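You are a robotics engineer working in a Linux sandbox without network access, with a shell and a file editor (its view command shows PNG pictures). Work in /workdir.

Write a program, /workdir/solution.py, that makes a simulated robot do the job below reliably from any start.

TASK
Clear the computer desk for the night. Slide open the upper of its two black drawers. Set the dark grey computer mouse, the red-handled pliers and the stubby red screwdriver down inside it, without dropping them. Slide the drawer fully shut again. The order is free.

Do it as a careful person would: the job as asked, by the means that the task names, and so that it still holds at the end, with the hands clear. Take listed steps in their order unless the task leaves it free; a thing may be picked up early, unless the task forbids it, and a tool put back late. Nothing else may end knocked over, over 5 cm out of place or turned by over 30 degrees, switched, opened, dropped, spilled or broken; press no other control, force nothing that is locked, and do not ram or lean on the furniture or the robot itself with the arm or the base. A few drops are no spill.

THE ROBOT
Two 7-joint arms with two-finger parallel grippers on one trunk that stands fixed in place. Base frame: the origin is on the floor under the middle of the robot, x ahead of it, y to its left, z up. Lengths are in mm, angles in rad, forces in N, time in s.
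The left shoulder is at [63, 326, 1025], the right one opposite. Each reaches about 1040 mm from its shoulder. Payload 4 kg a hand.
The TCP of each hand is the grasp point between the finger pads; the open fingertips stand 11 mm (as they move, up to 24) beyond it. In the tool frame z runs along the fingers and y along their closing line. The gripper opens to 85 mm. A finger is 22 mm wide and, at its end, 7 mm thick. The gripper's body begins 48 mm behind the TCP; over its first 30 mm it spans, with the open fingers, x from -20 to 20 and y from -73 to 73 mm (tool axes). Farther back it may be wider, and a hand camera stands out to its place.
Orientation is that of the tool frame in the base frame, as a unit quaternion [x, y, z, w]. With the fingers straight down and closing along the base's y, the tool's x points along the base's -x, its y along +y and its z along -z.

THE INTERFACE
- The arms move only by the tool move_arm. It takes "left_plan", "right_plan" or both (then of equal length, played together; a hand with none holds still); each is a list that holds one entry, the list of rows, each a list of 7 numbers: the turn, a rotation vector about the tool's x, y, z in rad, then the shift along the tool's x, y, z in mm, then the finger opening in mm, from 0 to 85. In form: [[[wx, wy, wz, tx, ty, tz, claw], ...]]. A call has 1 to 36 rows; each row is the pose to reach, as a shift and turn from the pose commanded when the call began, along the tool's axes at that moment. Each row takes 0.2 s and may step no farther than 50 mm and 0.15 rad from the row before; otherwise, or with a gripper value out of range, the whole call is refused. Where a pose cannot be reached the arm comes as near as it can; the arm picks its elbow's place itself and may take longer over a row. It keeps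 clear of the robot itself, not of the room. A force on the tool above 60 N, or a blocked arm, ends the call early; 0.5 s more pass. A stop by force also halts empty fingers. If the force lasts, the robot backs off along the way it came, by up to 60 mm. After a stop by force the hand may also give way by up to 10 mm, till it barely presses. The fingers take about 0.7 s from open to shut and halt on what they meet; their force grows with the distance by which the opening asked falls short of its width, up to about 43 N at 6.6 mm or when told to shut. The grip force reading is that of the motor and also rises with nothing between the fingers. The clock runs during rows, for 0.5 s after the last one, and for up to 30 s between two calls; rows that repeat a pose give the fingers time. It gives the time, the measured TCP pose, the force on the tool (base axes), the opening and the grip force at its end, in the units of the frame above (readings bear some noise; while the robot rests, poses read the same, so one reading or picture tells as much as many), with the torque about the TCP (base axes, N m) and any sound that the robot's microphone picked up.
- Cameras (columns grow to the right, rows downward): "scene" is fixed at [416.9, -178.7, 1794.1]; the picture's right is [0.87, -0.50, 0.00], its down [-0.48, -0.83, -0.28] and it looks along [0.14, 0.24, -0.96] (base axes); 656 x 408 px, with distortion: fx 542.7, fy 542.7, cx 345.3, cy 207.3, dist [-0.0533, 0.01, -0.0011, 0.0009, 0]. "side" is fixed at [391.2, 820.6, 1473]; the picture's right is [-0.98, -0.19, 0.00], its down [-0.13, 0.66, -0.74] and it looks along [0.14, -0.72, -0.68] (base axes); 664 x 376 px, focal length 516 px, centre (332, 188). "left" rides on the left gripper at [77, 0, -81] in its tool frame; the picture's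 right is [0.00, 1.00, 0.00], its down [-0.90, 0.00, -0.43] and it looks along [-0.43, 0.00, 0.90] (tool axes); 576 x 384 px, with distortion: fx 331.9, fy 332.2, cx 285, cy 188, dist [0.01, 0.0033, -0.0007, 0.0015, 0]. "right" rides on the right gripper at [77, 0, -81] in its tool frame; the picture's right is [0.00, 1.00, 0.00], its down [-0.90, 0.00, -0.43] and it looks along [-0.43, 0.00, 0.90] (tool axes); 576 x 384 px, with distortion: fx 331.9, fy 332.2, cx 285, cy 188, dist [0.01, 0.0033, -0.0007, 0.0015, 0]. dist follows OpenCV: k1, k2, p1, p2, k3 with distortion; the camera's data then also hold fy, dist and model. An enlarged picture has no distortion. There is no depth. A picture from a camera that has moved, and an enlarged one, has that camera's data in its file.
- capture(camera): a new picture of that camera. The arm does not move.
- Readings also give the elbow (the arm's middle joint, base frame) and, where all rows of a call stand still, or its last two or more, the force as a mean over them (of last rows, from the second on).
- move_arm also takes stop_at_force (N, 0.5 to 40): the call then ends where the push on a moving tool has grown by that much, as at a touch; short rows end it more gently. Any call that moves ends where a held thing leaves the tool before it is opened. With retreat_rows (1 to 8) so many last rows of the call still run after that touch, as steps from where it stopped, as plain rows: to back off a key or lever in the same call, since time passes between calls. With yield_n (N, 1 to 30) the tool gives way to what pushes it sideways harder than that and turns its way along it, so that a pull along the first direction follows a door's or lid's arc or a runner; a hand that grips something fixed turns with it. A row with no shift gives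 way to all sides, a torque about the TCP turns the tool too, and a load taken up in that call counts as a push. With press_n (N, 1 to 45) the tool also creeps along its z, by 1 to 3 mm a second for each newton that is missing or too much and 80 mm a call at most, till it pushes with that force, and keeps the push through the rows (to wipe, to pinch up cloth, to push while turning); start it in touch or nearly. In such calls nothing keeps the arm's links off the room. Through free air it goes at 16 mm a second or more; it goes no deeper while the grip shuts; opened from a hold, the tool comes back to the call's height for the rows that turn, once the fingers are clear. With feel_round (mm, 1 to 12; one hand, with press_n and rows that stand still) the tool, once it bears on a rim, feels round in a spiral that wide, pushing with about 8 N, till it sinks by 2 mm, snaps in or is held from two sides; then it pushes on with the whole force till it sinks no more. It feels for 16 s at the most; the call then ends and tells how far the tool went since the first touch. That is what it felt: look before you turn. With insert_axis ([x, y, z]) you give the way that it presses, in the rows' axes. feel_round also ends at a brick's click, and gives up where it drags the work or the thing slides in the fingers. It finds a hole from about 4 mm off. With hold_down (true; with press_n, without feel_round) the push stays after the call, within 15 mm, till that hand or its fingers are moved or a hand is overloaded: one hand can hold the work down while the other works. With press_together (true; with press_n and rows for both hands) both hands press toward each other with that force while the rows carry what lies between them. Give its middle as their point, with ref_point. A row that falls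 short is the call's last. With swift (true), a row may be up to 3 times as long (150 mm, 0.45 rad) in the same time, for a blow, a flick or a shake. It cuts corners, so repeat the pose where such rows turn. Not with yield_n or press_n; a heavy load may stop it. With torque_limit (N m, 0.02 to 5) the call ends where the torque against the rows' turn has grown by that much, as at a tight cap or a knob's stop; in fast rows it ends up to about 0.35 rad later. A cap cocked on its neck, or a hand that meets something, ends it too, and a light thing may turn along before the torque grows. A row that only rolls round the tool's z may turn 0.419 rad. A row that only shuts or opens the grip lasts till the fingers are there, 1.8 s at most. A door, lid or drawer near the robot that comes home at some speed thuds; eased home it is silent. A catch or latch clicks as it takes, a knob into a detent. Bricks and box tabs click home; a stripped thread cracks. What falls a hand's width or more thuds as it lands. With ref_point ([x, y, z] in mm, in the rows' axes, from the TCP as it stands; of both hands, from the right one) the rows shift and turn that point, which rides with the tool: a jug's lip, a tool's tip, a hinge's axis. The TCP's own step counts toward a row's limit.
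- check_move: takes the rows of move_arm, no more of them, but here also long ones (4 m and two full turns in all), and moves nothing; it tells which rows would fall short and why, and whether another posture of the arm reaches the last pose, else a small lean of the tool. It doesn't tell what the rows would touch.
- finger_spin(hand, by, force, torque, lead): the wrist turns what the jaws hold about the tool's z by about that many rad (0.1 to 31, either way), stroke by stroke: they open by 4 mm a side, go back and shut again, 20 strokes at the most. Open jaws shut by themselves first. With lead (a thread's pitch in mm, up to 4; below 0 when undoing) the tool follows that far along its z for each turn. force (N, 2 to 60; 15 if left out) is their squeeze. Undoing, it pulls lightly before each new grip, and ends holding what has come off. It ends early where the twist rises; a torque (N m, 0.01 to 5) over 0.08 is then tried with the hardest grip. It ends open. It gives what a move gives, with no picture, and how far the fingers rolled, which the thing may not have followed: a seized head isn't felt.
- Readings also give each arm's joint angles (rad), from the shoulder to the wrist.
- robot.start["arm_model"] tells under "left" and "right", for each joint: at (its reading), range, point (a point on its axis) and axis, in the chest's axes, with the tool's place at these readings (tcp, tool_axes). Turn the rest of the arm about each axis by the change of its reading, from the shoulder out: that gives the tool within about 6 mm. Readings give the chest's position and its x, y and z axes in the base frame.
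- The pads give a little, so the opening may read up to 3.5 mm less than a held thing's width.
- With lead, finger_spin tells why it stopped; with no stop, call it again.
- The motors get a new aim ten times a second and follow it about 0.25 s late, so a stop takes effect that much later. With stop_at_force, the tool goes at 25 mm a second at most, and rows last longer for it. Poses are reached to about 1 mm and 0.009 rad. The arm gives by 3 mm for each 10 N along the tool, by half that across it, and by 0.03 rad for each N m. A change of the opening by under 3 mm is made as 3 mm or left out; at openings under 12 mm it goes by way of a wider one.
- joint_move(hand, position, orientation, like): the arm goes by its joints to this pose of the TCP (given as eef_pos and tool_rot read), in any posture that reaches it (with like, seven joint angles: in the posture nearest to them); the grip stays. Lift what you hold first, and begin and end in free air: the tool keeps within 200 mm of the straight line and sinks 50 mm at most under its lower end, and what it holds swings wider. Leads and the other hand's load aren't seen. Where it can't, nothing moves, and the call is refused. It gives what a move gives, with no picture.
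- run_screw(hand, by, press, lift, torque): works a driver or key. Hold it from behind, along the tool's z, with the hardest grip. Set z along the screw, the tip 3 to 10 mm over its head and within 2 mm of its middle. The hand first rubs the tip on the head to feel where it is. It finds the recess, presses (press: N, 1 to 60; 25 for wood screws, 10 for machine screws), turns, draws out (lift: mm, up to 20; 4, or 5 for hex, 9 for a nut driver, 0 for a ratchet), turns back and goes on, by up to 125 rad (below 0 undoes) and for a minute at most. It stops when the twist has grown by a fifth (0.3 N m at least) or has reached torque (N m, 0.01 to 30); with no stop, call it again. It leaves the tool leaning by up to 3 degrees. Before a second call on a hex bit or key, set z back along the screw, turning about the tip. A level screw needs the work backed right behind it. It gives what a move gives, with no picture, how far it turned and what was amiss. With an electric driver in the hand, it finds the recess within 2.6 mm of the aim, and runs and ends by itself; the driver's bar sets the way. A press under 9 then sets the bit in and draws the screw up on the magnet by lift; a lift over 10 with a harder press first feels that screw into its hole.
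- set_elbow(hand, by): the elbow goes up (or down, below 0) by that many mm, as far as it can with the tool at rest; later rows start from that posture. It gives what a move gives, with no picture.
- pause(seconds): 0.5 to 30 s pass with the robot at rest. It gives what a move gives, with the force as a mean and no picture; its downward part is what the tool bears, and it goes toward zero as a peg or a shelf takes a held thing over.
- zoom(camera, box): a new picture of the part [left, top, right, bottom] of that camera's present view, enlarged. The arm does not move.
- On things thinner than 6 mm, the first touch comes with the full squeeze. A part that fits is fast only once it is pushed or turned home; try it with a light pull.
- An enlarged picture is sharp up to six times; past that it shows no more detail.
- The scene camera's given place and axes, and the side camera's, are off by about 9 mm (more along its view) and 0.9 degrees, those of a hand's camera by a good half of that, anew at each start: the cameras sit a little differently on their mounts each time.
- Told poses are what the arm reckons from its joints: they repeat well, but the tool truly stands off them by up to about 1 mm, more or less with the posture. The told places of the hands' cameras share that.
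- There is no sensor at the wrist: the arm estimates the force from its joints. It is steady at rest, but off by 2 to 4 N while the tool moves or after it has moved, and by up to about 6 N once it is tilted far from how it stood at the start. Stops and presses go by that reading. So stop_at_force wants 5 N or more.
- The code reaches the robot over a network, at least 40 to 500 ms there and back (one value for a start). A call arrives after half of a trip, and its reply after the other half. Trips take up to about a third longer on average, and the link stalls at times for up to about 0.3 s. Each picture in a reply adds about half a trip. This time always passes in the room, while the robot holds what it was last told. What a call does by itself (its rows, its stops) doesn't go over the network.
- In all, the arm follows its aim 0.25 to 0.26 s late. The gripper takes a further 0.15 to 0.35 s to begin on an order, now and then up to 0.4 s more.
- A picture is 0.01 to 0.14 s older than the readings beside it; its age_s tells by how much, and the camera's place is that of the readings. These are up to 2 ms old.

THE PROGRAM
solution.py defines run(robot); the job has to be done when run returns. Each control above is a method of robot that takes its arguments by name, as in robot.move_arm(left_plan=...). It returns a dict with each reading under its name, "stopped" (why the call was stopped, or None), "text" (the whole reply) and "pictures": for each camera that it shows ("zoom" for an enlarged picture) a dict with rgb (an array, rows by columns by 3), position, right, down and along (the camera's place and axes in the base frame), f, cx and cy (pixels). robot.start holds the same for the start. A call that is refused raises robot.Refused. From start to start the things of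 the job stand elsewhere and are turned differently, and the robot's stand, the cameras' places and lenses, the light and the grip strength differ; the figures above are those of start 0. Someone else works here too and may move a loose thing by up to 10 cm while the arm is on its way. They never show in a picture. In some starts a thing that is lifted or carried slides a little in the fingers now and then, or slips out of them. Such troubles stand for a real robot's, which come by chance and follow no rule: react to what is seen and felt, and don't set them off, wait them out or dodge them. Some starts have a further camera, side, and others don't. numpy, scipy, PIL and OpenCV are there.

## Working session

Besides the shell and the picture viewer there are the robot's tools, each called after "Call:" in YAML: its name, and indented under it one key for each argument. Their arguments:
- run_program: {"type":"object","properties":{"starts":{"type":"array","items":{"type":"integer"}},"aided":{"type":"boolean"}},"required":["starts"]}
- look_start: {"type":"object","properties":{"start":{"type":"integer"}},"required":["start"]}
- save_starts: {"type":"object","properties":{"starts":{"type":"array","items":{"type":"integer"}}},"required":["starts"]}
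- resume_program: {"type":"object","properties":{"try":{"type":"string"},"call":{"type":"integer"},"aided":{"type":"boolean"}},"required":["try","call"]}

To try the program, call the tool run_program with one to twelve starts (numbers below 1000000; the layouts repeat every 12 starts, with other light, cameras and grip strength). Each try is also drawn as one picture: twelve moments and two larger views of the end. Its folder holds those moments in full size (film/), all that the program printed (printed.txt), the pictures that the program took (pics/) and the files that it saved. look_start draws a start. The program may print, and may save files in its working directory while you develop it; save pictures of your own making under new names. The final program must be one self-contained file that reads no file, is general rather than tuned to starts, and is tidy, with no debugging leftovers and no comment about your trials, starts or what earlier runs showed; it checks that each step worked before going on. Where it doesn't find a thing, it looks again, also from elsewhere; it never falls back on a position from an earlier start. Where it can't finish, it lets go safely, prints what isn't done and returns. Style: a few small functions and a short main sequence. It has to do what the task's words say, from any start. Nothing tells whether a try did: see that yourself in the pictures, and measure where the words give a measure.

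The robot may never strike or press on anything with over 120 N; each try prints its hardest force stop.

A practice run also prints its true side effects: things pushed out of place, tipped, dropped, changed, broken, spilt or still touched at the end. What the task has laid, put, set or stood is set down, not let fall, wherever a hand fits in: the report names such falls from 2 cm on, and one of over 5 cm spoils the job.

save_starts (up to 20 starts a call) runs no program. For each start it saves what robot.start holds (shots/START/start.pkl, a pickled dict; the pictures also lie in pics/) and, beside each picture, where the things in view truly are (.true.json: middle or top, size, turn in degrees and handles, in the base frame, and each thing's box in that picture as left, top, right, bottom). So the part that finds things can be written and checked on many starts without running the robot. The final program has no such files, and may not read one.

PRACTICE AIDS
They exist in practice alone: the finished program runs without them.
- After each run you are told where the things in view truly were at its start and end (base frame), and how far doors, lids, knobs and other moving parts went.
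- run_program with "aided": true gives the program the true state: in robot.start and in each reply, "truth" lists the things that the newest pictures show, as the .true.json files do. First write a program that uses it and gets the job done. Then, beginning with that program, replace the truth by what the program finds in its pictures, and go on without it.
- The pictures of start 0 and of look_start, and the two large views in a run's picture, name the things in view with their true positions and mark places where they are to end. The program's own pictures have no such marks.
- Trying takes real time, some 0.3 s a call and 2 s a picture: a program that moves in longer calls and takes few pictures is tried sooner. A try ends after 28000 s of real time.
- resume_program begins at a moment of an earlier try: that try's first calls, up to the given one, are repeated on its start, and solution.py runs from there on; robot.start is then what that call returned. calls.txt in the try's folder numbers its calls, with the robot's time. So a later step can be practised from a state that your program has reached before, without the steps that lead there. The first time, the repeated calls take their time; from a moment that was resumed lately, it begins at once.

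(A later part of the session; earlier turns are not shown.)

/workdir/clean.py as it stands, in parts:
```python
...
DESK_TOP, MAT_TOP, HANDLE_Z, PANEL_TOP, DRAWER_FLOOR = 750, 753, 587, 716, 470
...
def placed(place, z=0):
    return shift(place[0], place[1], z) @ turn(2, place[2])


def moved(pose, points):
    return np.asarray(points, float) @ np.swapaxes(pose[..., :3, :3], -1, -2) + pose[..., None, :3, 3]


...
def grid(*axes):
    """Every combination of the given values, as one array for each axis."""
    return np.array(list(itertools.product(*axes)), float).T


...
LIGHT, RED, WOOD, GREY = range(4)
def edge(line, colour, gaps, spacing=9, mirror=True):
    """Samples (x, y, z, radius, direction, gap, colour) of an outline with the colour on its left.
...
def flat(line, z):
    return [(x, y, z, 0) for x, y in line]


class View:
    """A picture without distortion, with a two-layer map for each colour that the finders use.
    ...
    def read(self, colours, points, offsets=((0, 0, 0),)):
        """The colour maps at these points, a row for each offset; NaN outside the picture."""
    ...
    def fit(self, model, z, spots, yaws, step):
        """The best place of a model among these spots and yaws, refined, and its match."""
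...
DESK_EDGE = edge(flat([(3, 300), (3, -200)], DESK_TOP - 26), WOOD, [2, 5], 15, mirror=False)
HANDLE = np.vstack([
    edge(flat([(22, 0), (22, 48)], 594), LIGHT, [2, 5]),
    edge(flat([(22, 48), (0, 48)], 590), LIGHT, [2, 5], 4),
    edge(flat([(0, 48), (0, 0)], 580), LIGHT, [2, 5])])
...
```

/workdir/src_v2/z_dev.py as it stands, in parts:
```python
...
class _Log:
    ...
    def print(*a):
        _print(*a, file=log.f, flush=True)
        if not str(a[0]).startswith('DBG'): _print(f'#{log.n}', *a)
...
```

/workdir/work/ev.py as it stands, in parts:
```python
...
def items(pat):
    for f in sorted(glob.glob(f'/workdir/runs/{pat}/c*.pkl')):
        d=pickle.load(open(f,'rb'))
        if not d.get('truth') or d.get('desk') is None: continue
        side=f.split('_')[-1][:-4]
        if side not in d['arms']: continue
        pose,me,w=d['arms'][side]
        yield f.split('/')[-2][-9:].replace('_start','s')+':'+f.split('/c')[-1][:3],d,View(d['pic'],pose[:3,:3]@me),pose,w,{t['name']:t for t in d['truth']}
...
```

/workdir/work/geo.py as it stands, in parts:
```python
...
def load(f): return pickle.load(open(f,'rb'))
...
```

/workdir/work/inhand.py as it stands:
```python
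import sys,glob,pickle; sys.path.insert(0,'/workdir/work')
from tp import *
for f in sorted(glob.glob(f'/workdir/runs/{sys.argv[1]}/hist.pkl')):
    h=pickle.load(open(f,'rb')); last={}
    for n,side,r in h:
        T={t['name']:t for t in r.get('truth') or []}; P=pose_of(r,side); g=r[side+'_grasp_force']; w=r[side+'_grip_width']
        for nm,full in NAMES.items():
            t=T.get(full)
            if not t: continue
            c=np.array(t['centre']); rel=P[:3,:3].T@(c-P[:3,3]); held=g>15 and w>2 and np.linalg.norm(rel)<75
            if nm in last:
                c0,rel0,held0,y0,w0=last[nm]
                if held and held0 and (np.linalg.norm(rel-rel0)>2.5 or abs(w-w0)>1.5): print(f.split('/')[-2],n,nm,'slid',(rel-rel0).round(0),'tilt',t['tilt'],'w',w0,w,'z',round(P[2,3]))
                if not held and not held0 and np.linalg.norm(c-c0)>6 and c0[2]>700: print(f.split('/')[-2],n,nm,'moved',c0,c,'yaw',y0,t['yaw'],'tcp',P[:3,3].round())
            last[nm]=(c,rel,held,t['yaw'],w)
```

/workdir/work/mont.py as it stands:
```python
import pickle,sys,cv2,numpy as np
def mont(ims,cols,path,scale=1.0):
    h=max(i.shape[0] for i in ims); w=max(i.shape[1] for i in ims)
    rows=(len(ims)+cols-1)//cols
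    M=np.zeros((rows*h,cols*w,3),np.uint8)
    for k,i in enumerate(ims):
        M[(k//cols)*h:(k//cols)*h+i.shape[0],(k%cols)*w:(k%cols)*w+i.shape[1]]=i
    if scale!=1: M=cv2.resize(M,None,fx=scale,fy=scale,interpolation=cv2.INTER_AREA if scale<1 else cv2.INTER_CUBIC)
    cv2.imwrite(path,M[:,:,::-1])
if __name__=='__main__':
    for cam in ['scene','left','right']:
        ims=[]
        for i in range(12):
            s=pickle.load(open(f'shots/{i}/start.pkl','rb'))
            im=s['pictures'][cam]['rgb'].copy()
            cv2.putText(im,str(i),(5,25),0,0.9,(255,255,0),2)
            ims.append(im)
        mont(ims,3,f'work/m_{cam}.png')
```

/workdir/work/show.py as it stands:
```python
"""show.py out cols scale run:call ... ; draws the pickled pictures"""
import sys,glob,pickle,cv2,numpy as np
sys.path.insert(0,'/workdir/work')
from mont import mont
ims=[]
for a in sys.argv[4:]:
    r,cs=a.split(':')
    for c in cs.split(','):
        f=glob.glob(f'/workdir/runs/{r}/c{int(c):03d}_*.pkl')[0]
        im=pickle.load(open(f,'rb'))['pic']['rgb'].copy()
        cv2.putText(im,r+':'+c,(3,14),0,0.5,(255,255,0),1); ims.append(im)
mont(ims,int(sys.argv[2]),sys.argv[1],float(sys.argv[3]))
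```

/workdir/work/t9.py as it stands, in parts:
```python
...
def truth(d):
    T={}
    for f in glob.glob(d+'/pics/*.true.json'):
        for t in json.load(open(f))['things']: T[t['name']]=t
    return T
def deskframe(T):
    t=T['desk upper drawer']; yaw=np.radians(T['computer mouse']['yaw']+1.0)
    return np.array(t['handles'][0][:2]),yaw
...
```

View /workdir/runs/010_start3/film.png

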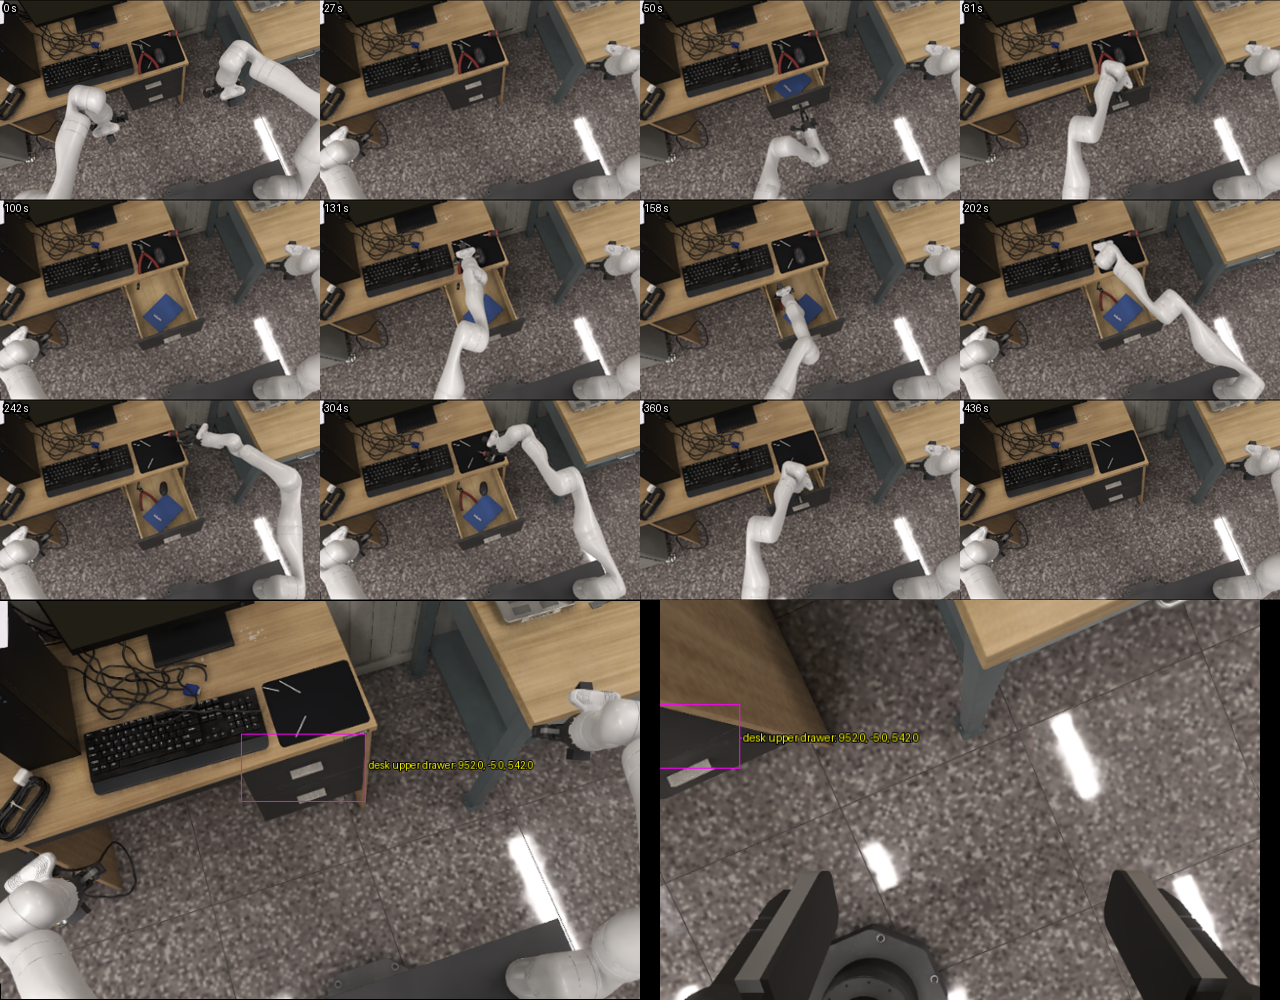

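```bash
cd /workdir && cut -c1-200 runs/010_start3/log.txt | sed -n 1,400p | grep -v "capture" | cut -c1-170; python3 work/inhand.py '010*'
```

```text
DBG mount [array([-1.  , -4.49,  6.73]), array([-4.32, -4.49,  7.91])]
  #1 join l t=8 p=[511, 521, 1025] F=[-0.2, 0.3, -2.1] w=85.3 g=0.1 q=[-0.2, 0.2, 0.2, 1.8, -0.1, 0.7, 0.1]   
  #2 join r t=17 p=[511, -521, 1024] F=[1.7, 1.9, -0.3] w=85.3 g=0.1 q=[-0.2, 0.2, 0.2, 1.8, -0.1, 0.8, 0.1]   
DBG desk [758.4  -38.35   0.01] 0.7538393750602816
  #4 move r t=22 p=[568, -79, 1089] F=[0.6, 0.7, 0.9] w=85.3 g=0.1 q=[0.6, 0.2, -0.1, 1.8, 1.1, 0.7, -1.5]   
DBG handle [780.51 -33.44   0.03] 0.5955759973237009 [780.92  -3.06   0.03] 0.8217368721961975
DBG opening -0.1891450267473196
  #7 move r t=27 p=[511, -522, 1024] F=[0.8, 2.9, 0.9] w=85.3 g=0.0 q=[-0.3, 0.2, 0.2, 1.8, -0.1, 0.8, 0.1]   
  #8 join r t=28 p=[511, -521, 1024] F=[0.5, 3.1, 0.9] w=85.3 g=0.1 q=[-0.3, 0.2, 0.2, 1.8, -0.1, 0.8, 0.1]   
  #10 move l t=35 p=[719, -6, 592] F=[0.4, 2.6, -0.5] w=85.3 g=0.0 q=[0.5, 1.9, -0.6, 1.0, -0.3, -1.5, -1.0]   
  #11 move l t=38 p=[719, -6, 592] F=[0.3, 2.6, -0.9] w=38.8 g=0.0 q=[0.5, 1.9, -0.6, 1.0, -0.3, -1.5, -1.0]   
  #12 move l t=43 p=[778, -3, 587] F=[1.3, 3.0, 0.2] w=38.8 g=0.0 q=[0.5, 2.0, -0.6, 0.8, -0.3, -1.3, -1.0] {'stop': 7} stopped in row 22 (left hand): TOUCH 
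DBG touch [ 0.25 -0.33  2.38]
  #13 move l t=44 p=[775, -3, 588] F=[1.0, 1.4, 0.0] w=38.8 g=0.0 q=[0.5, 2.0, -0.6, 0.8, -0.3, -1.3, -1.0]   
  #14 move l t=47 p=[774, -3, 589] F=[-0.6, 3.0, 2.2] w=14.8 g=20.1 q=[0.5, 2.0, -0.6, 0.8, -0.3, -1.4, -1.0]   
  #15 move l t=50 p=[639, -6, 589] F=[8.5, 2.3, -1.0] w=14.8 g=20.6 q=[0.5, 1.9, -0.6, 1.2, -0.3, -1.8, -1.1] {'yiel': 10}  
DBG slid 135.9942143421126 14.8
  #16 move l t=52 p=[639, -6, 589] F=[2.0, 2.7, -0.6] w=39.6 g=0.0 q=[0.5, 1.9, -0.6, 1.2, -0.3, -1.8, -1.1]   
  #17 move l t=54 p=[580, -8, 593] F=[1.2, 2.1, -2.0] w=39.6 g=0.0 q=[0.6, 1.9, -0.6, 1.3, -0.4, -1.9, -1.2]   
  #18 move l t=56 p=[580, -8, 592] F=[1.1, 1.1, -1.4] w=84.8 g=0.2 q=[0.6, 1.9, -0.6, 1.3, -0.4, -1.9, -1.2]   
  #19 move l t=60 p=[580, -8, 931] F=[1.4, 1.7, -2.4] w=84.8 g=0.1 q=[0.7, 1.0, -0.4, 2.0, -0.9, -1.7, -1.2]   
  #20 join l t=68 p=[511, 521, 1025] F=[1.8, 0.1, -1.1] w=84.8 g=0.1 q=[-0.2, 0.2, 0.2, 1.8, -0.1, 0.8, 0.1]   
  #22 move l t=74 p=[673, -7, 771] F=[1.5, 0.1, 0.0] w=84.8 g=0.1 q=[0.4, 1.3, -0.3, 0.6, 0.3, 1.3, 1.0]   
  #23 move l t=76 p=[674, -7, 772] F=[1.6, -0.4, -0.2] w=42.0 g=0.0 q=[0.4, 1.2, -0.3, 0.6, 0.3, 1.3, 1.0]   
  #24 move l t=81 p=[675, -7, 714] F=[0.7, -0.1, 0.0] w=42.0 g=0.1 q=[0.4, 1.3, -0.3, 0.6, 0.3, 1.2, 1.0] {'stop': 8}  
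  #25 move l t=83 p=[675, -7, 714] F=[-2.6, 0.6, 1.0] w=16.0 g=20.9 q=[0.4, 1.3, -0.3, 0.6, 0.3, 1.2, 1.0]   
  #26 move l t=88 p=[470, -11, 714] F=[8.7, 2.3, -0.7] w=16.0 g=21.3 q=[0.6, 1.0, -0.2, 1.6, 0.3, 0.7, 0.6] {'yiel': 10}  
DBG slid 342.3257323638482 16.0
  #27 move l t=90 p=[469, -11, 714] F=[1.5, 0.2, -0.6] w=42.0 g=0.0 q=[0.6, 1.0, -0.2, 1.6, 0.3, 0.7, 0.6]   
  #28 move l t=92 p=[463, -12, 769] F=[0.1, 1.2, -2.3] w=42.0 g=0.0 q=[0.6, 0.9, -0.3, 1.5, 0.3, 0.8, 0.6]   
  #29 move l t=94 p=[463, -12, 769] F=[0.1, 1.1, -2.3] w=85.3 g=0.0 q=[0.6, 0.9, -0.3, 1.5, 0.3, 0.8, 0.6]   
  #31 move l t=100 p=[511, 521, 1027] F=[0.7, 0.9, -0.4] w=85.3 g=0.2 q=[-0.2, 0.2, 0.3, 1.8, -0.1, 0.8, 0.1]   
  #32 join l t=101 p=[511, 521, 1024] F=[1.8, 0.8, 0.4] w=85.3 g=0.0 q=[-0.2, 0.2, 0.3, 1.8, -0.1, 0.8, 0.1]   
  #34 move r t=106 p=[592, -47, 1090] F=[0.7, 0.3, 2.0] w=85.3 g=0.1 q=[0.7, 0.3, -0.1, 1.7, 1.0, 0.7, -1.4]   
DBG spot pliers 753 [923.28   3.61   0.03] 0.93
DBG spot screwdriver 753 [ 983.88 -167.85    1.35] 0.88
DBG spot mouse 753 [873.3  -78.41   0.06] 0.93
  #37 move r t=113 p=[510, -521, 1025] F=[-0.3, 2.4, -0.6] w=85.3 g=0.0 q=[-0.2, 0.2, 0.2, 1.8, -0.1, 0.8, 0.1]   
  #38 join r t=114 p=[511, -521, 1025] F=[-1.3, 1.9, 1.8] w=85.3 g=0.0 q=[-0.2, 0.2, 0.2, 1.8, -0.1, 0.8, 0.1]   
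  #40 move l t=121 p=[822, 1, 867] F=[0.2, 1.9, -0.1] w=85.3 g=0.1 q=[0.8, 1.1, 0.5, 1.1, 0.2, 0.4, -0.8]   
DBG plan pliers left 2.0852374281206174 21 -1.1102230246251565e-16 [ 0.74 -0.   -0.67] [[  0.74   0.1   -0.67]
 [383.88  73.14 497.08]]
DBG spot pliers 753 [920.6    0.33   0.02] 0.99
DBG spot screwdriver 753 [ 978.75 -170.64    1.38] 0.73
DBG spot mouse 753 [869.95 -81.93   0.04] 0.87
  #42 move l t=126 p=[870, -2, 821] F=[1.8, 1.4, -1.5] w=85.3 g=0.1 q=[0.7, 1.2, 0.5, 0.9, 0.1, 0.4, -0.8]   
DBG spot pliers 753 [920.96   0.69   0.03] 0.82
DBG spot screwdriver 753 [895.44 -82.28   0.81] 0.43
DBG spot mouse 753 [869.58 -82.19   0.05] 0.96
  #44 move l t=131 p=[870, -1, 820] F=[1.5, 0.6, -1.1] w=44.4 g=0.1 q=[0.7, 1.2, 0.5, 0.9, 0.1, 0.4, -0.8]   
  #45 move l t=132 p=[873, -1, 818] F=[0.2, 0.8, -0.1] w=44.4 g=0.0 q=[0.7, 1.2, 0.5, 0.9, 0.1, 0.4, -0.8]   
  #46 move l t=137 p=[916, 1, 780] F=[1.2, 2.0, -0.3] w=44.4 g=0.1 q=[0.6, 1.4, 0.5, 0.5, 0.1, 0.5, -0.8] {'stop': 8}  
  #47 move l t=139 p=[916, 1, 780] F=[2.2, 3.5, 1.2] w=22.0 g=20.8 q=[0.6, 1.4, 0.5, 0.5, 0.1, 0.5, -0.8]   
  #48 move l t=141 p=[917, 3, 842] F=[1.8, 1.2, -2.3] w=22.0 g=20.5 q=[0.6, 1.3, 0.4, 0.5, 0.1, 0.6, -0.7]   
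  #50 move l t=143 p=[831, -1, 842] F=[1.6, 1.5, -2.0] w=22.0 g=21.9 q=[0.8, 1.1, 0.5, 1.0, 0.1, 0.4, -0.9]   
  #52 move l t=147 p=[613, 64, 841] F=[1.2, -0.7, -1.7] w=22.0 g=20.4 q=[1.3, 1.0, 0.9, 1.9, 0.1, 0.0, -1.1]   
  #54 move l t=152 p=[784, 71, 556] F=[0.8, 1.9, -0.5] w=22.0 g=20.8 q=[0.9, 1.7, 0.8, 1.1, -0.1, 0.0, -1.2]   
  #56 move l t=158 p=[817, 70, 506] F=[1.5, 1.9, 0.0] w=22.0 g=20.8 q=[0.8, 1.8, 0.9, 0.8, -0.2, 0.2, -1.2] {'stop': 6} stopped in row 23 (left hand): TOUCH 
DBG set down 8.718672763469726 22.0
  #57 move l t=160 p=[816, 71, 504] F=[0.5, 1.5, 1.0] w=44.8 g=0.0 q=[0.8, 1.8, 0.9, 0.8, -0.2, 0.2, -1.2]   
  #58 move l t=162 p=[784, 71, 557] F=[1.2, 0.3, -0.7] w=44.8 g=0.1 q=[0.9, 1.7, 0.8, 1.1, -0.1, 0.0, -1.2]   
  #59 move l t=166 p=[613, 66, 842] F=[-0.1, 0.4, -0.1] w=44.8 g=0.1 q=[1.3, 1.0, 0.9, 1.9, -0.1, 0.0, -1.0]   
  #60 move l t=168 p=[614, 66, 842] F=[0.0, 0.6, -0.2] w=84.8 g=0.0 q=[1.3, 1.0, 0.9, 1.9, -0.1, 0.0, -1.0]   
DBG spot pliers 753 [797.93  88.01   6.04] 0.1
DBG spot screwdriver 753 [816.01 -80.76   3.31] 0.22
DBG spot mouse 753 [820.4  -56.97   4.75] 0.31
DBG spot pliers 475 [817.86  70.61   0.17] 0.88
  #63 move l t=175 p=[512, 521, 1026] F=[0.2, -0.8, -0.9] w=84.8 g=0.1 q=[-0.1, 0.2, 0.4, 1.8, -0.1, 0.8, 0.1]   
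  #64 join l t=177 p=[511, 521, 1025] F=[-0.7, -2.3, 0.2] w=84.8 g=0.2 q=[-0.2, 0.2, 0.2, 1.8, -0.1, 0.8, 0.1]   
  #66 move r t=183 p=[801, -86, 896] F=[2.9, 0.0, 1.6] w=85.3 g=0.0 q=[0.4, 1.0, 0.1, 0.9, 0.1, 0.8, -0.4]   
DBG plan mouse right 1.0969782797257983 54 -1.1102230246251565e-16 [ 0.45 -0.   -0.89] [[  0.44  -0.13  -0.89]
 [341.39 -63.53 497.76]]
DBG spot screwdriver 753 [ 960.04 -204.46    0.6 ] 0.39
DBG spot mouse 753 [870.15 -78.63   0.  ] 0.97
  #68 move r t=187 p=[834, -79, 834] F=[0.0, 0.7, 0.7] w=85.3 g=0.1 q=[0.4, 1.1, 0.1, 0.7, 0.1, 0.8, -0.4]   
DBG spot screwdriver 753 [ 910.4  -198.21    3.35] 0.31
DBG spot mouse 753 [869.27 -79.35   6.3 ] 0.98
  #70 move r t=190 p=[834, -78, 834] F=[0.7, 0.3, 0.2] w=77.1 g=0.1 q=[0.4, 1.1, 0.1, 0.7, 0.1, 0.8, -0.4]   
  #71 move r t=191 p=[835, -81, 830] F=[1.6, 0.9, 1.3] w=77.1 g=0.1 q=[0.4, 1.1, 0.1, 0.7, 0.1, 0.8, -0.4]   
  #72 move r t=196 p=[861, -79, 782] F=[0.7, 1.6, 1.8] w=77.1 g=0.0 q=[0.4, 1.3, 0.1, 0.6, 0.1, 0.8, -0.4] {'stop': 8}  
  #73 move r t=198 p=[861, -79, 782] F=[0.3, 1.9, 3.6] w=53.6 g=20.2 q=[0.4, 1.3, 0.1, 0.6, 0.1, 0.8, -0.4]   
  #74 move r t=200 p=[860, -82, 843] F=[2.4, 1.3, -0.1] w=53.6 g=20.6 q=[0.4, 1.2, 0.1, 0.5, 0.1, 0.9, -0.3]   
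  #76 move r t=202 p=[830, -2, 841] F=[1.8, -0.2, -0.2] w=53.6 g=20.7 q=[0.5, 1.3, 0.2, 0.4, 0.1, 1.1, -0.6]   
  #78 move r t=206 p=[574, -71, 842] F=[1.6, 1.0, -0.1] w=53.6 g=20.7 q=[0.9, 0.7, 0.4, 1.7, 0.2, 0.4, -1.1]   
  #80 move r t=210 p=[745, -69, 557] F=[-0.1, 1.5, 1.6] w=53.6 g=20.9 q=[0.6, 1.5, 0.3, 1.0, 0.1, 0.4, -1.0]   
  #82 move r t=217 p=[782, -66, 508] F=[1.3, 0.8, 2.4] w=54.0 g=20.9 q=[0.6, 1.7, 0.3, 0.6, 0.1, 0.5, -1.0] {'stop': 6} stopped in row 24 (right hand): TOUCH 
DBG set down 10.640921807297048 54.0
  #83 move r t=219 p=[782, -65, 508] F=[1.2, 1.2, 1.3] w=77.6 g=0.1 q=[0.6, 1.7, 0.3, 0.6, 0.1, 0.5, -1.0]   
  #84 move r t=220 p=[745, -68, 558] F=[2.6, 1.7, 0.1] w=77.6 g=0.0 q=[0.6, 1.5, 0.3, 1.0, 0.1, 0.4, -1.0]   
  #85 move r t=224 p=[575, -73, 843] F=[2.3, 0.9, 1.5] w=77.6 g=0.0 q=[1.0, 0.7, 0.5, 1.7, 0.1, 0.4, -1.0]   
  #86 move r t=227 p=[575, -73, 842] F=[1.1, 0.6, 1.4] w=85.3 g=0.0 q=[1.0, 0.7, 0.5, 1.7, 0.1, 0.4, -1.0]   
DBG spot screwdriver 753 [773.27  36.14   5.48] 0.03
DBG spot mouse 753 [780.61  39.92   0.28] 0.03
DBG spot mouse 475 [792.97 -63.98   5.97] 0.76
  #89 move r t=234 p=[510, -521, 1024] F=[0.6, 2.6, -0.2] w=85.3 g=0.0 q=[-0.1, 0.2, 0.4, 1.8, -0.1, 0.8, 0.1]   
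  #90 join r t=235 p=[511, -521, 1025] F=[1.2, 1.5, 1.2] w=85.3 g=0.1 q=[-0.2, 0.2, 0.3, 1.8, -0.1, 0.8, 0.1]   
  #92 move r t=240 p=[882, -278, 836] F=[1.5, 1.4, -0.4] w=85.3 g=0.0 q=[-0.6, 1.4, -1.0, 1.0, -0.2, 0.4, 1.6]   
DBG plan screwdriver right 8.645179236443234 35 -0.6 [ 0.72 -0.52 -0.45] [[   0.86    0.25   -0.45]
 [ 405.59 -134.1   777.21]]
DBG spot screwdriver 753 [ 979.89 -171.      1.33] 0.87
  #94 move r t=242 p=[929, -235, 805] F=[2.0, -0.7, 2.3] w=85.3 g=0.2 q=[-0.4, 1.5, -0.9, 0.8, -0.2, 0.4, 1.5]   
DBG spot screwdriver 753 [ 980.25 -172.5     1.36] 0.88
  #96 move r t=245 p=[928, -235, 806] F=[1.7, -0.7, 1.9] w=85.3 g=0.0 q=[-0.4, 1.5, -1.0, 0.8, -0.2, 0.4, 1.5]   
  #97 move r t=246 p=[933, -236, 802] F=[1.8, 1.1, 0.6] w=85.3 g=0.0 q=[-0.4, 1.5, -0.9, 0.8, -0.2, 0.4, 1.5]   
  #98 move r t=251 p=[969, -202, 778] F=[1.4, -0.5, 2.0] w=85.3 g=0.0 q=[-0.2, 1.6, -0.9, 0.5, -0.2, 0.6, 1.5] {'stop': 8}  
  #99 move r t=254 p=[970, -203, 778] F=[0.0, -0.9, 3.8] w=43.5 g=20.7 q=[-0.2, 1.6, -0.9, 0.5, -0.2, 0.6, 1.5]   
  #100 move r t=255 p=[968, -201, 801] F=[1.5, 0.2, 1.3] w=43.5 g=20.7 q=[-0.2, 1.6, -0.9, 0.5, -0.2, 0.6, 1.4]   
  #102 move r t=258 p=[847, -136, 802] F=[2.7, -0.4, 0.0] w=43.5 g=20.5 q=[-0.3, 1.4, -0.9, 1.5, -0.3, -0.6, 1.2]   
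  #104 move r t=262 p=[847, -135, 777] F=[2.0, 1.1, 1.3] w=43.5 g=20.3 q=[-0.3, 1.4, -0.9, 1.5, -0.3, -0.7, 1.1] {'stop': 6} stopped in row 12 (right hand): TOUCH 
DBG set down 0.08814290923805856 43.5
  #105 move r t=264 p=[847, -135, 778] F=[1.4, 1.7, 0.7] w=85.3 g=0.1 q=[-0.3, 1.4, -0.9, 1.5, -0.3, -0.6, 1.1]   
  #106 move r t=267 p=[848, -135, 846] F=[2.4, 0.0, -0.1] w=85.3 g=0.1 q=[-0.3, 1.3, -0.9, 1.5, -0.4, -0.6, 1.2]   
  #107 move r t=269 p=[848, -136, 847] F=[1.7, 0.8, -0.9] w=85.3 g=0.1 q=[-0.3, 1.2, -0.9, 1.5, -0.4, -0.6, 1.2]   
DBG spot screwdriver 753 [ 872.69 -110.78    0.88] 0.96
  #110 move r t=276 p=[511, -521, 1024] F=[2.1, 1.5, 0.1] w=85.3 g=0.1 q=[-1.3, 0.5, -1.3, 1.8, -2.4, -0.9, 2.5]   
  #111 join r t=285 p=[512, -521, 1024] F=[1.8, -0.9, 1.1] w=85.3 g=0.0 q=[-0.3, 0.2, 0.2, 1.8, -0.1, 0.8, 0.1]   
  #112 check right hand would fall short: row 4 (row 4: joint 4 at its end (1 is at the shoulder); short by 45.0 mm and 0.105 rad; another posture of the arm reaches the 
  #113 check right hand would fall short: row 4 (row 4: joint 4 at its end (1 is at the shoulder); short by 45.0 mm and 0.105 rad; another posture of the arm reaches the 
  #115 move r t=292 p=[815, -182, 898] F=[1.7, 2.1, 1.2] w=85.3 g=0.1 q=[-0.0, 1.0, -0.3, 0.8, -0.1, 1.0, 0.9]   
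DBG plan screwdriver right 0.35342747608098174 35 -1.1102230246251565e-16 [ 0.45 -0.   -0.89] [[  0.08   0.45  -0.89]
 [184.39  22.18 498.39]]
DBG spot screwdriver 753 [ 872.33 -109.7     0.88] 0.95
  #117 move r t=294 p=[834, -156, 834] F=[1.4, 0.0, 1.3] w=85.3 g=0.0 q=[0.0, 1.2, -0.3, 0.7, -0.1, 1.0, 0.8]   
DBG spot screwdriver 753 [ 872.43 -110.26    0.88] 0.97
  #119 move r t=298 p=[834, -156, 835] F=[1.0, -0.1, 0.8] w=58.0 g=0.2 q=[0.0, 1.2, -0.3, 0.7, -0.1, 1.0, 0.8]   
  #120 move r t=299 p=[836, -154, 830] F=[0.0, 0.5, 2.7] w=58.0 g=0.1 q=[0.0, 1.2, -0.2, 0.7, -0.1, 1.0, 0.9]   
  #121 move r t=304 p=[852, -136, 782] F=[1.0, 0.7, 2.1] w=58.0 g=0.0 q=[0.1, 1.3, -0.2, 0.5, -0.1, 1.0, 0.8] {'stop': 8}  
  #122 move r t=306 p=[852, -136, 782] F=[0.9, 0.5, 2.1] w=36.0 g=20.5 q=[0.1, 1.3, -0.2, 0.5, -0.1, 1.0, 0.8]   
  #123 move r t=307 p=[852, -136, 843] F=[2.3, 1.2, -0.4] w=36.0 g=21.0 q=[0.1, 1.2, -0.2, 0.5, -0.1, 1.1, 0.8]   
  #125 move r t=311 p=[830, -1, 844] F=[1.5, -0.2, -1.0] w=36.0 g=20.6 q=[0.3, 1.4, -0.2, 0.0, -0.1, 1.3, 0.8]   
  #127 move r t=314 p=[623, 15, 843] F=[1.9, 0.1, -1.3] w=36.0 g=21.0 q=[0.2, 0.9, -0.4, 1.3, -0.2, 0.7, 1.2]   
  #129 move r t=319 p=[621, 15, 558] F=[0.7, 0.9, 1.1] w=36.0 g=20.8 q=[0.2, 1.4, -0.4, 1.2, -0.1, 0.4, 1.3]   
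  #131 move r t=324 p=[622, 15, 512] F=[1.6, -0.1, 1.9] w=36.0 g=20.8 q=[0.2, 1.5, -0.4, 1.1, -0.1, 0.3, 1.4] {'stop': 6} stopped in row 18 (right hand): TOUCH 
DBG set down 13.31348488241224 36.0
  #132 move r t=326 p=[622, 15, 512] F=[2.0, 0.5, 1.8] w=58.0 g=0.1 q=[0.2, 1.5, -0.4, 1.1, -0.1, 0.3, 1.4]   
  #133 move r t=327 p=[622, 15, 559] F=[1.7, -0.4, -0.4] w=58.0 g=0.0 q=[0.2, 1.4, -0.4, 1.2, -0.1, 0.4, 1.3]   
  #134 move r t=331 p=[622, 15, 843] F=[1.9, 0.9, 0.2] w=58.0 g=0.0 q=[0.2, 0.9, -0.4, 1.3, -0.1, 0.7, 1.2]   
  #135 move r t=333 p=[622, 15, 843] F=[1.9, 1.1, 0.5] w=84.8 g=0.1 q=[0.2, 0.9, -0.4, 1.3, -0.1, 0.7, 1.2]   
DBG spot screwdriver 753 [770.27  88.74   4.82] 0.17
DBG spot screwdriver 475 [626.04  50.25   1.4 ] 0.86
  #138 move r t=340 p=[511, -520, 1025] F=[2.7, 0.1, 1.0] w=84.8 g=0.1 q=[-0.2, 0.2, 0.3, 1.8, -0.1, 0.7, 0.1]   
  #139 join r t=341 p=[511, -521, 1025] F=[1.9, 0.5, 0.7] w=84.8 g=0.0 q=[-0.2, 0.2, 0.3, 1.8, -0.1, 0.7, 0.1]   
  #141 move l t=347 p=[470, -12, 769] F=[0.3, 1.5, -0.9] w=84.8 g=0.1 q=[0.5, 0.9, -0.3, 1.5, 0.3, 0.8, 0.6]   
  #142 move l t=349 p=[470, -11, 769] F=[0.3, 1.4, -0.9] w=41.6 g=0.0 q=[0.5, 0.9, -0.3, 1.5, 0.3, 0.8, 0.6]   
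  #143 move l t=354 p=[469, -11, 714] F=[-0.2, -1.3, -0.9] w=41.6 g=0.2 q=[0.5, 1.0, -0.3, 1.5, 0.3, 0.7, 0.6] {'stop': 8}  
  #144 move l t=356 p=[469, -11, 714] F=[-0.2, -0.9, -0.7] w=16.0 g=21.2 q=[0.5, 1.0, -0.3, 1.5, 0.3, 0.7, 0.6]   
  #145 move l t=360 p=[667, -7, 714] F=[-6.4, -0.6, 3.6] w=16.0 g=21.0 q=[0.4, 1.3, -0.3, 0.6, 0.3, 1.2, 0.9] {'yiel': 10}  
DBG slid 144.98589967556933 16.0
  #146 move l t=363 p=[667, -7, 714] F=[0.2, -0.1, 0.8] w=42.0 g=0.1 q=[0.4, 1.3, -0.3, 0.6, 0.3, 1.2, 0.9]   
  #147 move l t=364 p=[671, -5, 769] F=[0.7, 0.2, 0.0] w=42.0 g=0.0 q=[0.4, 1.2, -0.3, 0.6, 0.3, 1.3, 0.9]   
  #148 move l t=367 p=[671, -5, 768] F=[0.7, 0.4, 0.2] w=85.3 g=0.1 q=[0.4, 1.2, -0.3, 0.6, 0.3, 1.3, 0.9]   
  #150 move l t=373 p=[512, 521, 1027] F=[0.2, 0.4, -0.8] w=85.3 g=0.1 q=[-0.3, 0.2, 0.1, 1.8, -0.1, 0.8, 0.1]   
  #151 join l t=374 p=[511, 522, 1024] F=[1.1, 1.5, -0.2] w=85.3 g=0.0 q=[-0.2, 0.2, 0.2, 1.8, -0.1, 0.8, 0.1]   
  #153 move l t=381 p=[575, -9, 799] F=[0.9, 2.0, -2.1] w=85.3 g=0.0 q=[1.3, 1.4, 0.4, 1.9, 1.9, 1.1, -1.7]   
  #154 move l t=384 p=[576, -8, 591] F=[2.4, 3.4, -0.9] w=85.3 g=0.0 q=[1.3, 1.8, 0.3, 1.4, 1.8, 1.2, -1.7]   
  #155 move l t=386 p=[575, -8, 592] F=[2.0, 3.5, -0.5] w=38.8 g=0.1 q=[1.3, 1.8, 0.3, 1.4, 1.8, 1.2, -1.7]   
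  #156 move l t=392 p=[635, -7, 587] F=[-0.7, 3.3, 1.1] w=38.8 g=0.4 q=[1.2, 1.9, 0.4, 1.2, 1.8, 1.1, -1.6] {'stop': 7} stopped in row 22 (left hand): TOUCH 
DBG touch [0.02 0.38 4.5 ]
  #157 move l t=393 p=[631, -7, 588] F=[1.1, 2.5, 0.3] w=38.8 g=0.0 q=[1.2, 1.9, 0.4, 1.3, 1.8, 1.1, -1.7]   
  #158 move l t=395 p=[632, -7, 589] F=[0.2, 2.9, 3.0] w=14.8 g=20.7 q=[1.2, 1.9, 0.4, 1.3, 1.8, 1.1, -1.7]   
  #159 move l t=398 p=[757, -4, 588] F=[-6.9, 4.2, 3.6] w=14.8 g=20.7 q=[1.0, 1.9, 0.5, 0.9, 1.9, 1.0, -1.5] {'yiel': 10}  
  #160 move l t=401 p=[777, -5, 589] F=[-1.4, 3.2, 2.6] w=14.8 g=20.8 q=[0.9, 1.9, 0.5, 0.8, 1.9, 0.9, -1.4] {'stop': 25} stopped in row 11 (left hand): TOUCH ['heard: cl
DBG slid -1.9901754934759721 14.8
  #161 move l t=403 p=[777, -4, 588] F=[1.1, 2.3, -0.8] w=39.6 g=0.1 q=[0.9, 1.9, 0.5, 0.8, 1.9, 0.9, -1.4]   
  #162 move l t=404 p=[722, -6, 593] F=[2.0, 2.5, -1.0] w=39.6 g=0.1 q=[1.0, 1.9, 0.5, 1.0, 1.9, 1.0, -1.5]   
  #163 move l t=407 p=[722, -6, 593] F=[1.7, 3.3, -1.2] w=85.3 g=0.0 q=[1.0, 1.9, 0.5, 1.0, 1.9, 1.0, -1.5]   
  #165 move l t=414 p=[510, 524, 1022] F=[1.5, 0.3, -0.8] w=85.3 g=0.0 q=[0.6, 0.5, 1.5, 1.8, 2.3, -1.0, -2.4]   
  #166 join l t=424 p=[511, 522, 1024] F=[0.5, 0.8, 0.1] w=85.3 g=0.1 q=[-0.2, 0.2, 0.3, 1.8, -0.1, 0.8, 0.1]   
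  #168 move r t=429 p=[593, -47, 1090] F=[1.8, 1.1, 1.3] w=84.8 g=0.1 q=[0.8, 0.3, 0.0, 1.7, 1.0, 0.6, -1.4]   
DBG handle [779.59  -4.04   0.02] 0.6237538366606741 [780.59  -3.45   0.03] 0.8085250556468964
DBG opening -0.014161528243579635
  #171 move r t=435 p=[511, -522, 1024] F=[1.2, 1.8, 1.3] w=84.8 g=0.0 q=[-0.2, 0.2, 0.2, 1.8, -0.1, 0.7, 0.1]   
  #172 join r t=436 p=[511, -520, 1025] F=[0.7, 0.8, 0.9] w=84.8 g=0.1 q=[-0.2, 0.2, 0.2, 1.8, -0.1, 0.8, 0.1]   
Done.
cpu 18
010_start9 57 pliers slid [ 3. -0. -3.] tilt 2 w 22.1 22.1 z 506
```

```bash
cd /workdir && cat > work/sum.sh <<'EOF'
#!/bin/bash
for d in /workdir/runs/$1; do echo "== $(basename $d)"; grep -E "^DBG (desk|handle|opening|touch|slid|plan|set down|spot .* 475)|^[^ D]|^Done" $d/log.txt | grep -v "^cpu" | sed -E 's/^DBG //; s/([0-9]\.[0-9]{2})[0-9]+/\1/g; s/-1.11e-16/0/; s/\[\[.*//; s/ +/ /g' | tr '\n' '|' ; echo; echo "checks failed: $(grep -c 'fall short' $d/log.txt)"; done
EOF
chmod +x work/sum.sh; work/sum.sh '010*'; for s in 3 9 10 7; do ls runs/010_start$s | grep pkl | head -3 | tr '\n' ' '; done; python3 work/show.py work/v.png 2 1.0 010_start3:5 010_start9:5 010_start10:5 010_start7:5
```

```text
== 010_start10
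desk [741.6 37.85 -0. ] 0.81|handle [732.24 43.47 0.01] 0.63 [734.34 47.41 0.01] 0.76|opening -1.15|touch [ 0.11 0.36 -1.14]|slid 137.96 14.9|slid 344.62 15.9|plan pliers left 1.43 21 0 [ 0.54 -0. -0.84] |set down 12.44 21.9|spot pliers 475 [663.73 -19.85 5.86] 0.95|plan mouse right 0.95 54 0 [ 0.36 -0. -0.93] |set down 12.92 53.7|spot mouse 475 [658.04 141.38 0.9 ] 0.76|plan screwdriver left 3.38 35 0.29 [ 0.79 0.28 -0.54] |set down -1.16 38.9|plan screwdriver left 0.15 35 0 [ 0.31 -0. -0.95] |set down 10.30 35.6|spot screwdriver 475 [704.72 47.08 5.45] 0.68|slid 142.98 15.9|touch [1.99 0.46 9.33]|slid 0.86 14.9|handle [731.87 52.08 0.04] 0.63 [730.47 38.51 0.04] 0.84|opening 2.94|Done.|
checks failed: 0
== 010_start3
desk [758.4 -38.35 0.01] 0.75|handle [780.51 -33.44 0.03] 0.59 [780.92 -3.06 0.03] 0.82|opening -0.18|touch [ 0.25 -0.33 2.38]|slid 135.99 14.8|slid 342.32 16.0|plan pliers left 2.08 21 0 [ 0.74 -0. -0.67] |set down 8.71 22.0|spot pliers 475 [817.86 70.61 0.17] 0.88|plan mouse right 1.09 54 0 [ 0.45 -0. -0.89] |set down 10.64 54.0|spot mouse 475 [792.97 -63.98 5.97] 0.76|plan screwdriver right 8.64 35 -0.6 [ 0.72 -0.52 -0.45] |set down 0.08 43.5|plan screwdriver right 0.35 35 0 [ 0.45 -0. -0.89] |set down 13.31 36.0|spot screwdriver 475 [626.04 50.25 1.4 ] 0.86|slid 144.98 16.0|touch [0.02 0.38 4.5 ]|slid -1.99 14.8|handle [779.59 -4.04 0.02] 0.62 [780.59 -3.45 0.03] 0.80|opening -0.01|Done.|
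checks failed: 2
== 010_start7
desk [510. 495.2 0.78] 0.73|handle [527.91 505.49 0.81] 0.68 [517.73 518.37 0.81] 0.80|opening -1.31|touch [-0.16 -0.25 0.29]|slid 139.27 14.8|slid 302.78 16.1|plan pliers left 1.02 21 0 [-0.26 0. -0.97] |set down 16.26 22.1|spot pliers 475 [417.23 459.32 2.63] 0.98|plan mouse left 0.75 54 0 [-0. -0. -1.] |set down 8.40 53.6|spot mouse 475 [433.56 329.42 -0.05] 0.72|plan screwdriver left 1.97e-31 35 0 [ 0. 0. -1.] |spot screwdriver 753 [701.7 475.43 0.8 ] 0.87|set down 13.25 35.6|spot screwdriver 475 [373.58 443.91 1.8 ] 0.96|slid 142.84 16.1|touch [ 0.79 -0.07 10.72]|slid -1.04 14.8|handle [517.94 515.37 0.81] 0.68 [518.71 519.02 0.81] 0.80|opening -2.16|Done.|
checks failed: 0
== 010_start9
desk [777.15 123.95 -0.01] 0.84|handle [776.58 129.53 0.02] 0.69 [777.13 101.45 0.02] 0.82|opening 1.13|touch [ 0.25 -0.19 5.77]|slid 140.30 14.9|slid 346.14 15.8|plan pliers left 1.64 21 0 [ 0.63 -0. -0.78] |set down 7.62 22.1|spot pliers 475 [794.89 180.98 0.29] 0.91|plan mouse left 1.36 54 0 [ 0.59 -0. -0.81] |set down 12.44 53.5|spot mouse 475 [761.79 17.17 5.67] 0.73|plan screwdriver right 7.55 35 -0.6 [-0.65 0.48 -0.59] |set down 4.75 43.2|plan screwdriver right 1.25 35 -0.10 [-0.74 0.07 -0.67] |set down 12.73 36.3|spot screwdriver 475 [593.95 175.72 4.86] 0.72|slid 140.01 15.8|touch [-0.84 -0.12 11.62]|slid -3.78 14.9|handle [776.94 100.19 0.02] 0.64 [776.83 101.53 0.02] 0.82|opening 1.08|Done.|
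checks failed: 0
c005_right.pkl c035_right.pkl c041_left.pkl c005_left.pkl c036_left.pkl c042_left.pkl c005_left.pkl c036_right.pkl c042_left.pkl c005_right.pkl c036_right.pkl c042_left.pkl 
```

View /workdir/work/v.png

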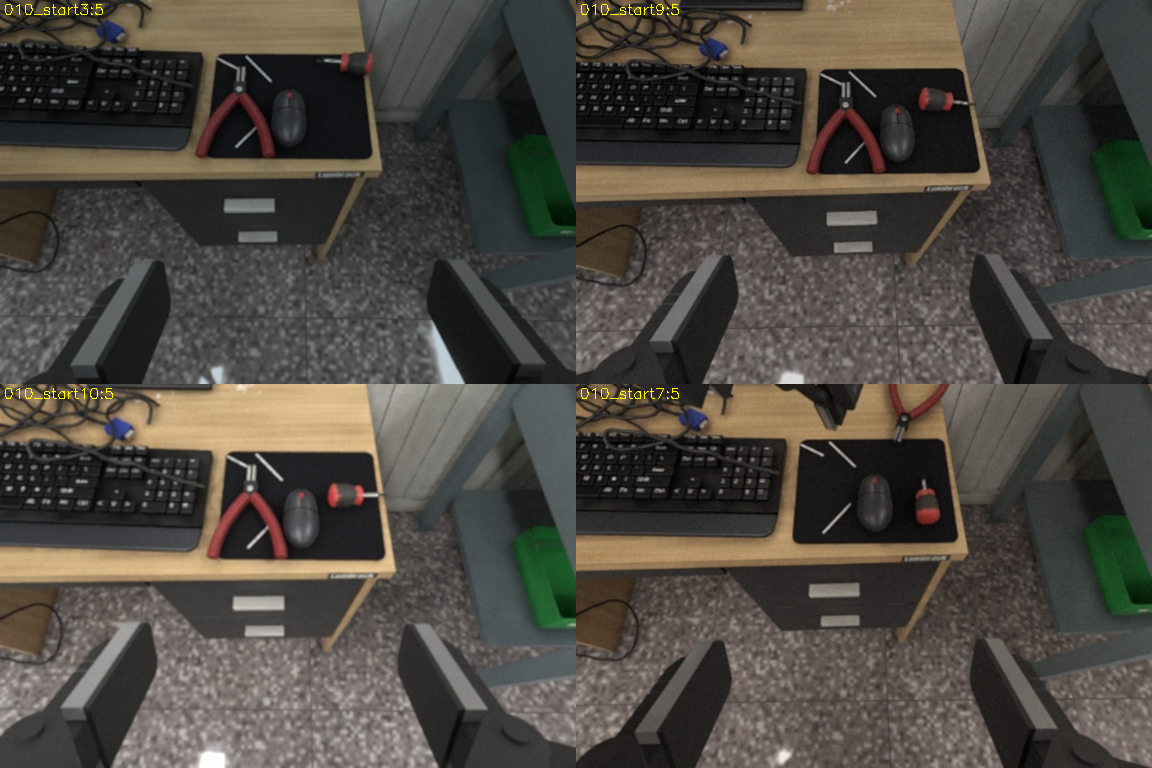

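```bash
cd /workdir && cat > work/t13.py <<'EOF'
import sys,glob,pickle; sys.path.insert(0,'work')
from tp import *
from t9 import truth,deskframe
def spots_in(frame, xs, ys): return moved(frame, grid(xs, ys, [0]).T)[:, :2]
M={'old':DESK_EDGE,
   'cut':edge(flat([(3,300),(3,-110)],DESK_TOP-26),WOOD,[2,5],15,mirror=False),
   'cut2':edge(flat([(3,160),(3,-110)],DESK_TOP-26),WOOD,[2,5],10,mirror=False),
   'cut3':edge(flat([(3,400),(3,-110)],DESK_TOP-26),WOOD,[3,6],10,mirror=False),
   'side':np.vstack([edge(flat([(3,300),(3,-110)],DESK_TOP-26),WOOD,[3,6],15,mirror=False),edge(flat([(20,-211),(380,-211)],DESK_TOP),WOOD,[3,6],15,mirror=False)])}
R={k:[] for k in M}
for run in sorted(glob.glob('runs/'+sys.argv[1])):
    L=open(run+'/log.txt').read().split('\n')
    o,yaw=deskframe(truth('shots/%d'%(int(run.split('start')[1])%12))); D=placed([*o,yaw])
    for k,l in enumerate(L):
        if l.startswith(('DBG handle','DBG opening')) and 'capture' in L[k-1]:
            n=int(L[k-1].split('#')[1].split()[0]); f=glob.glob(f'{run}/c{n:03d}_*.pkl')[0]; d=pickle.load(open(f,'rb')); side=f.split('_')[-1][:-4]
            P,me,_=d['arms'][side]; v=View(d['pic'],P[:3,:3]@me); near=range(-48,49,3); line=f'{run[5:]} {n} {side[0]}'
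            for name,m in M.items():
                front,fm=v.fit(m,0,spots_in(D,near,near if name=='side' else [0]),yaw+np.radians(np.arange(-4,4.1,.5)),3)
                place,hm=v.fit(HANDLE,0,spots_in(placed(front),range(-200,10,3),near),front[2]+np.array([0,.002]),3)
                op=1+(front-place)[:2]@placed(front)[:2,0]; R[name].append((fm,front[2]-yaw,op))
                line+=f' | {fm:.2f} {front[2]-yaw:+.3f} {op:+.1f}'
            print(line,moved(np.linalg.inv(D),[[*place[:2],0]])[0,:2].round(1),round(hm,2))
for k,r in R.items(): r=np.array(r); print(k,'mean',r.mean(0).round(3),'sd',r.std(0).round(3),'min',r.min(0).round(3),'max',r.max(0).round(3))
EOF
python3 work/t13.py '0[01][890]_*' ; python3 work/show.py work/v.png 2 1.0 010_start7:36,42,44; ls shots/7 shots/7/pics 2>/dev/null
```

```text
shots/7:
pics
start.pkl

shots/7/pics:
000_left.json
000_left.png
000_left.true.json
000_right.json
000_right.png
000_right.true.json
000_scene.json
000_scene.png
000_scene.true.json
000_side.json
000_side.png
000_side.true.jsonTraceback (most recent call last):
  File "/workdir/work/t13.py", line 12, in <module>
    L=open(run+'/log.txt').read().split('\n')
      ~~~~^^^^^^^^^^^^^^^^
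FileNotFoundError: [Errno 2] No such file or directory: 'runs/008_start0/log.txt'
```

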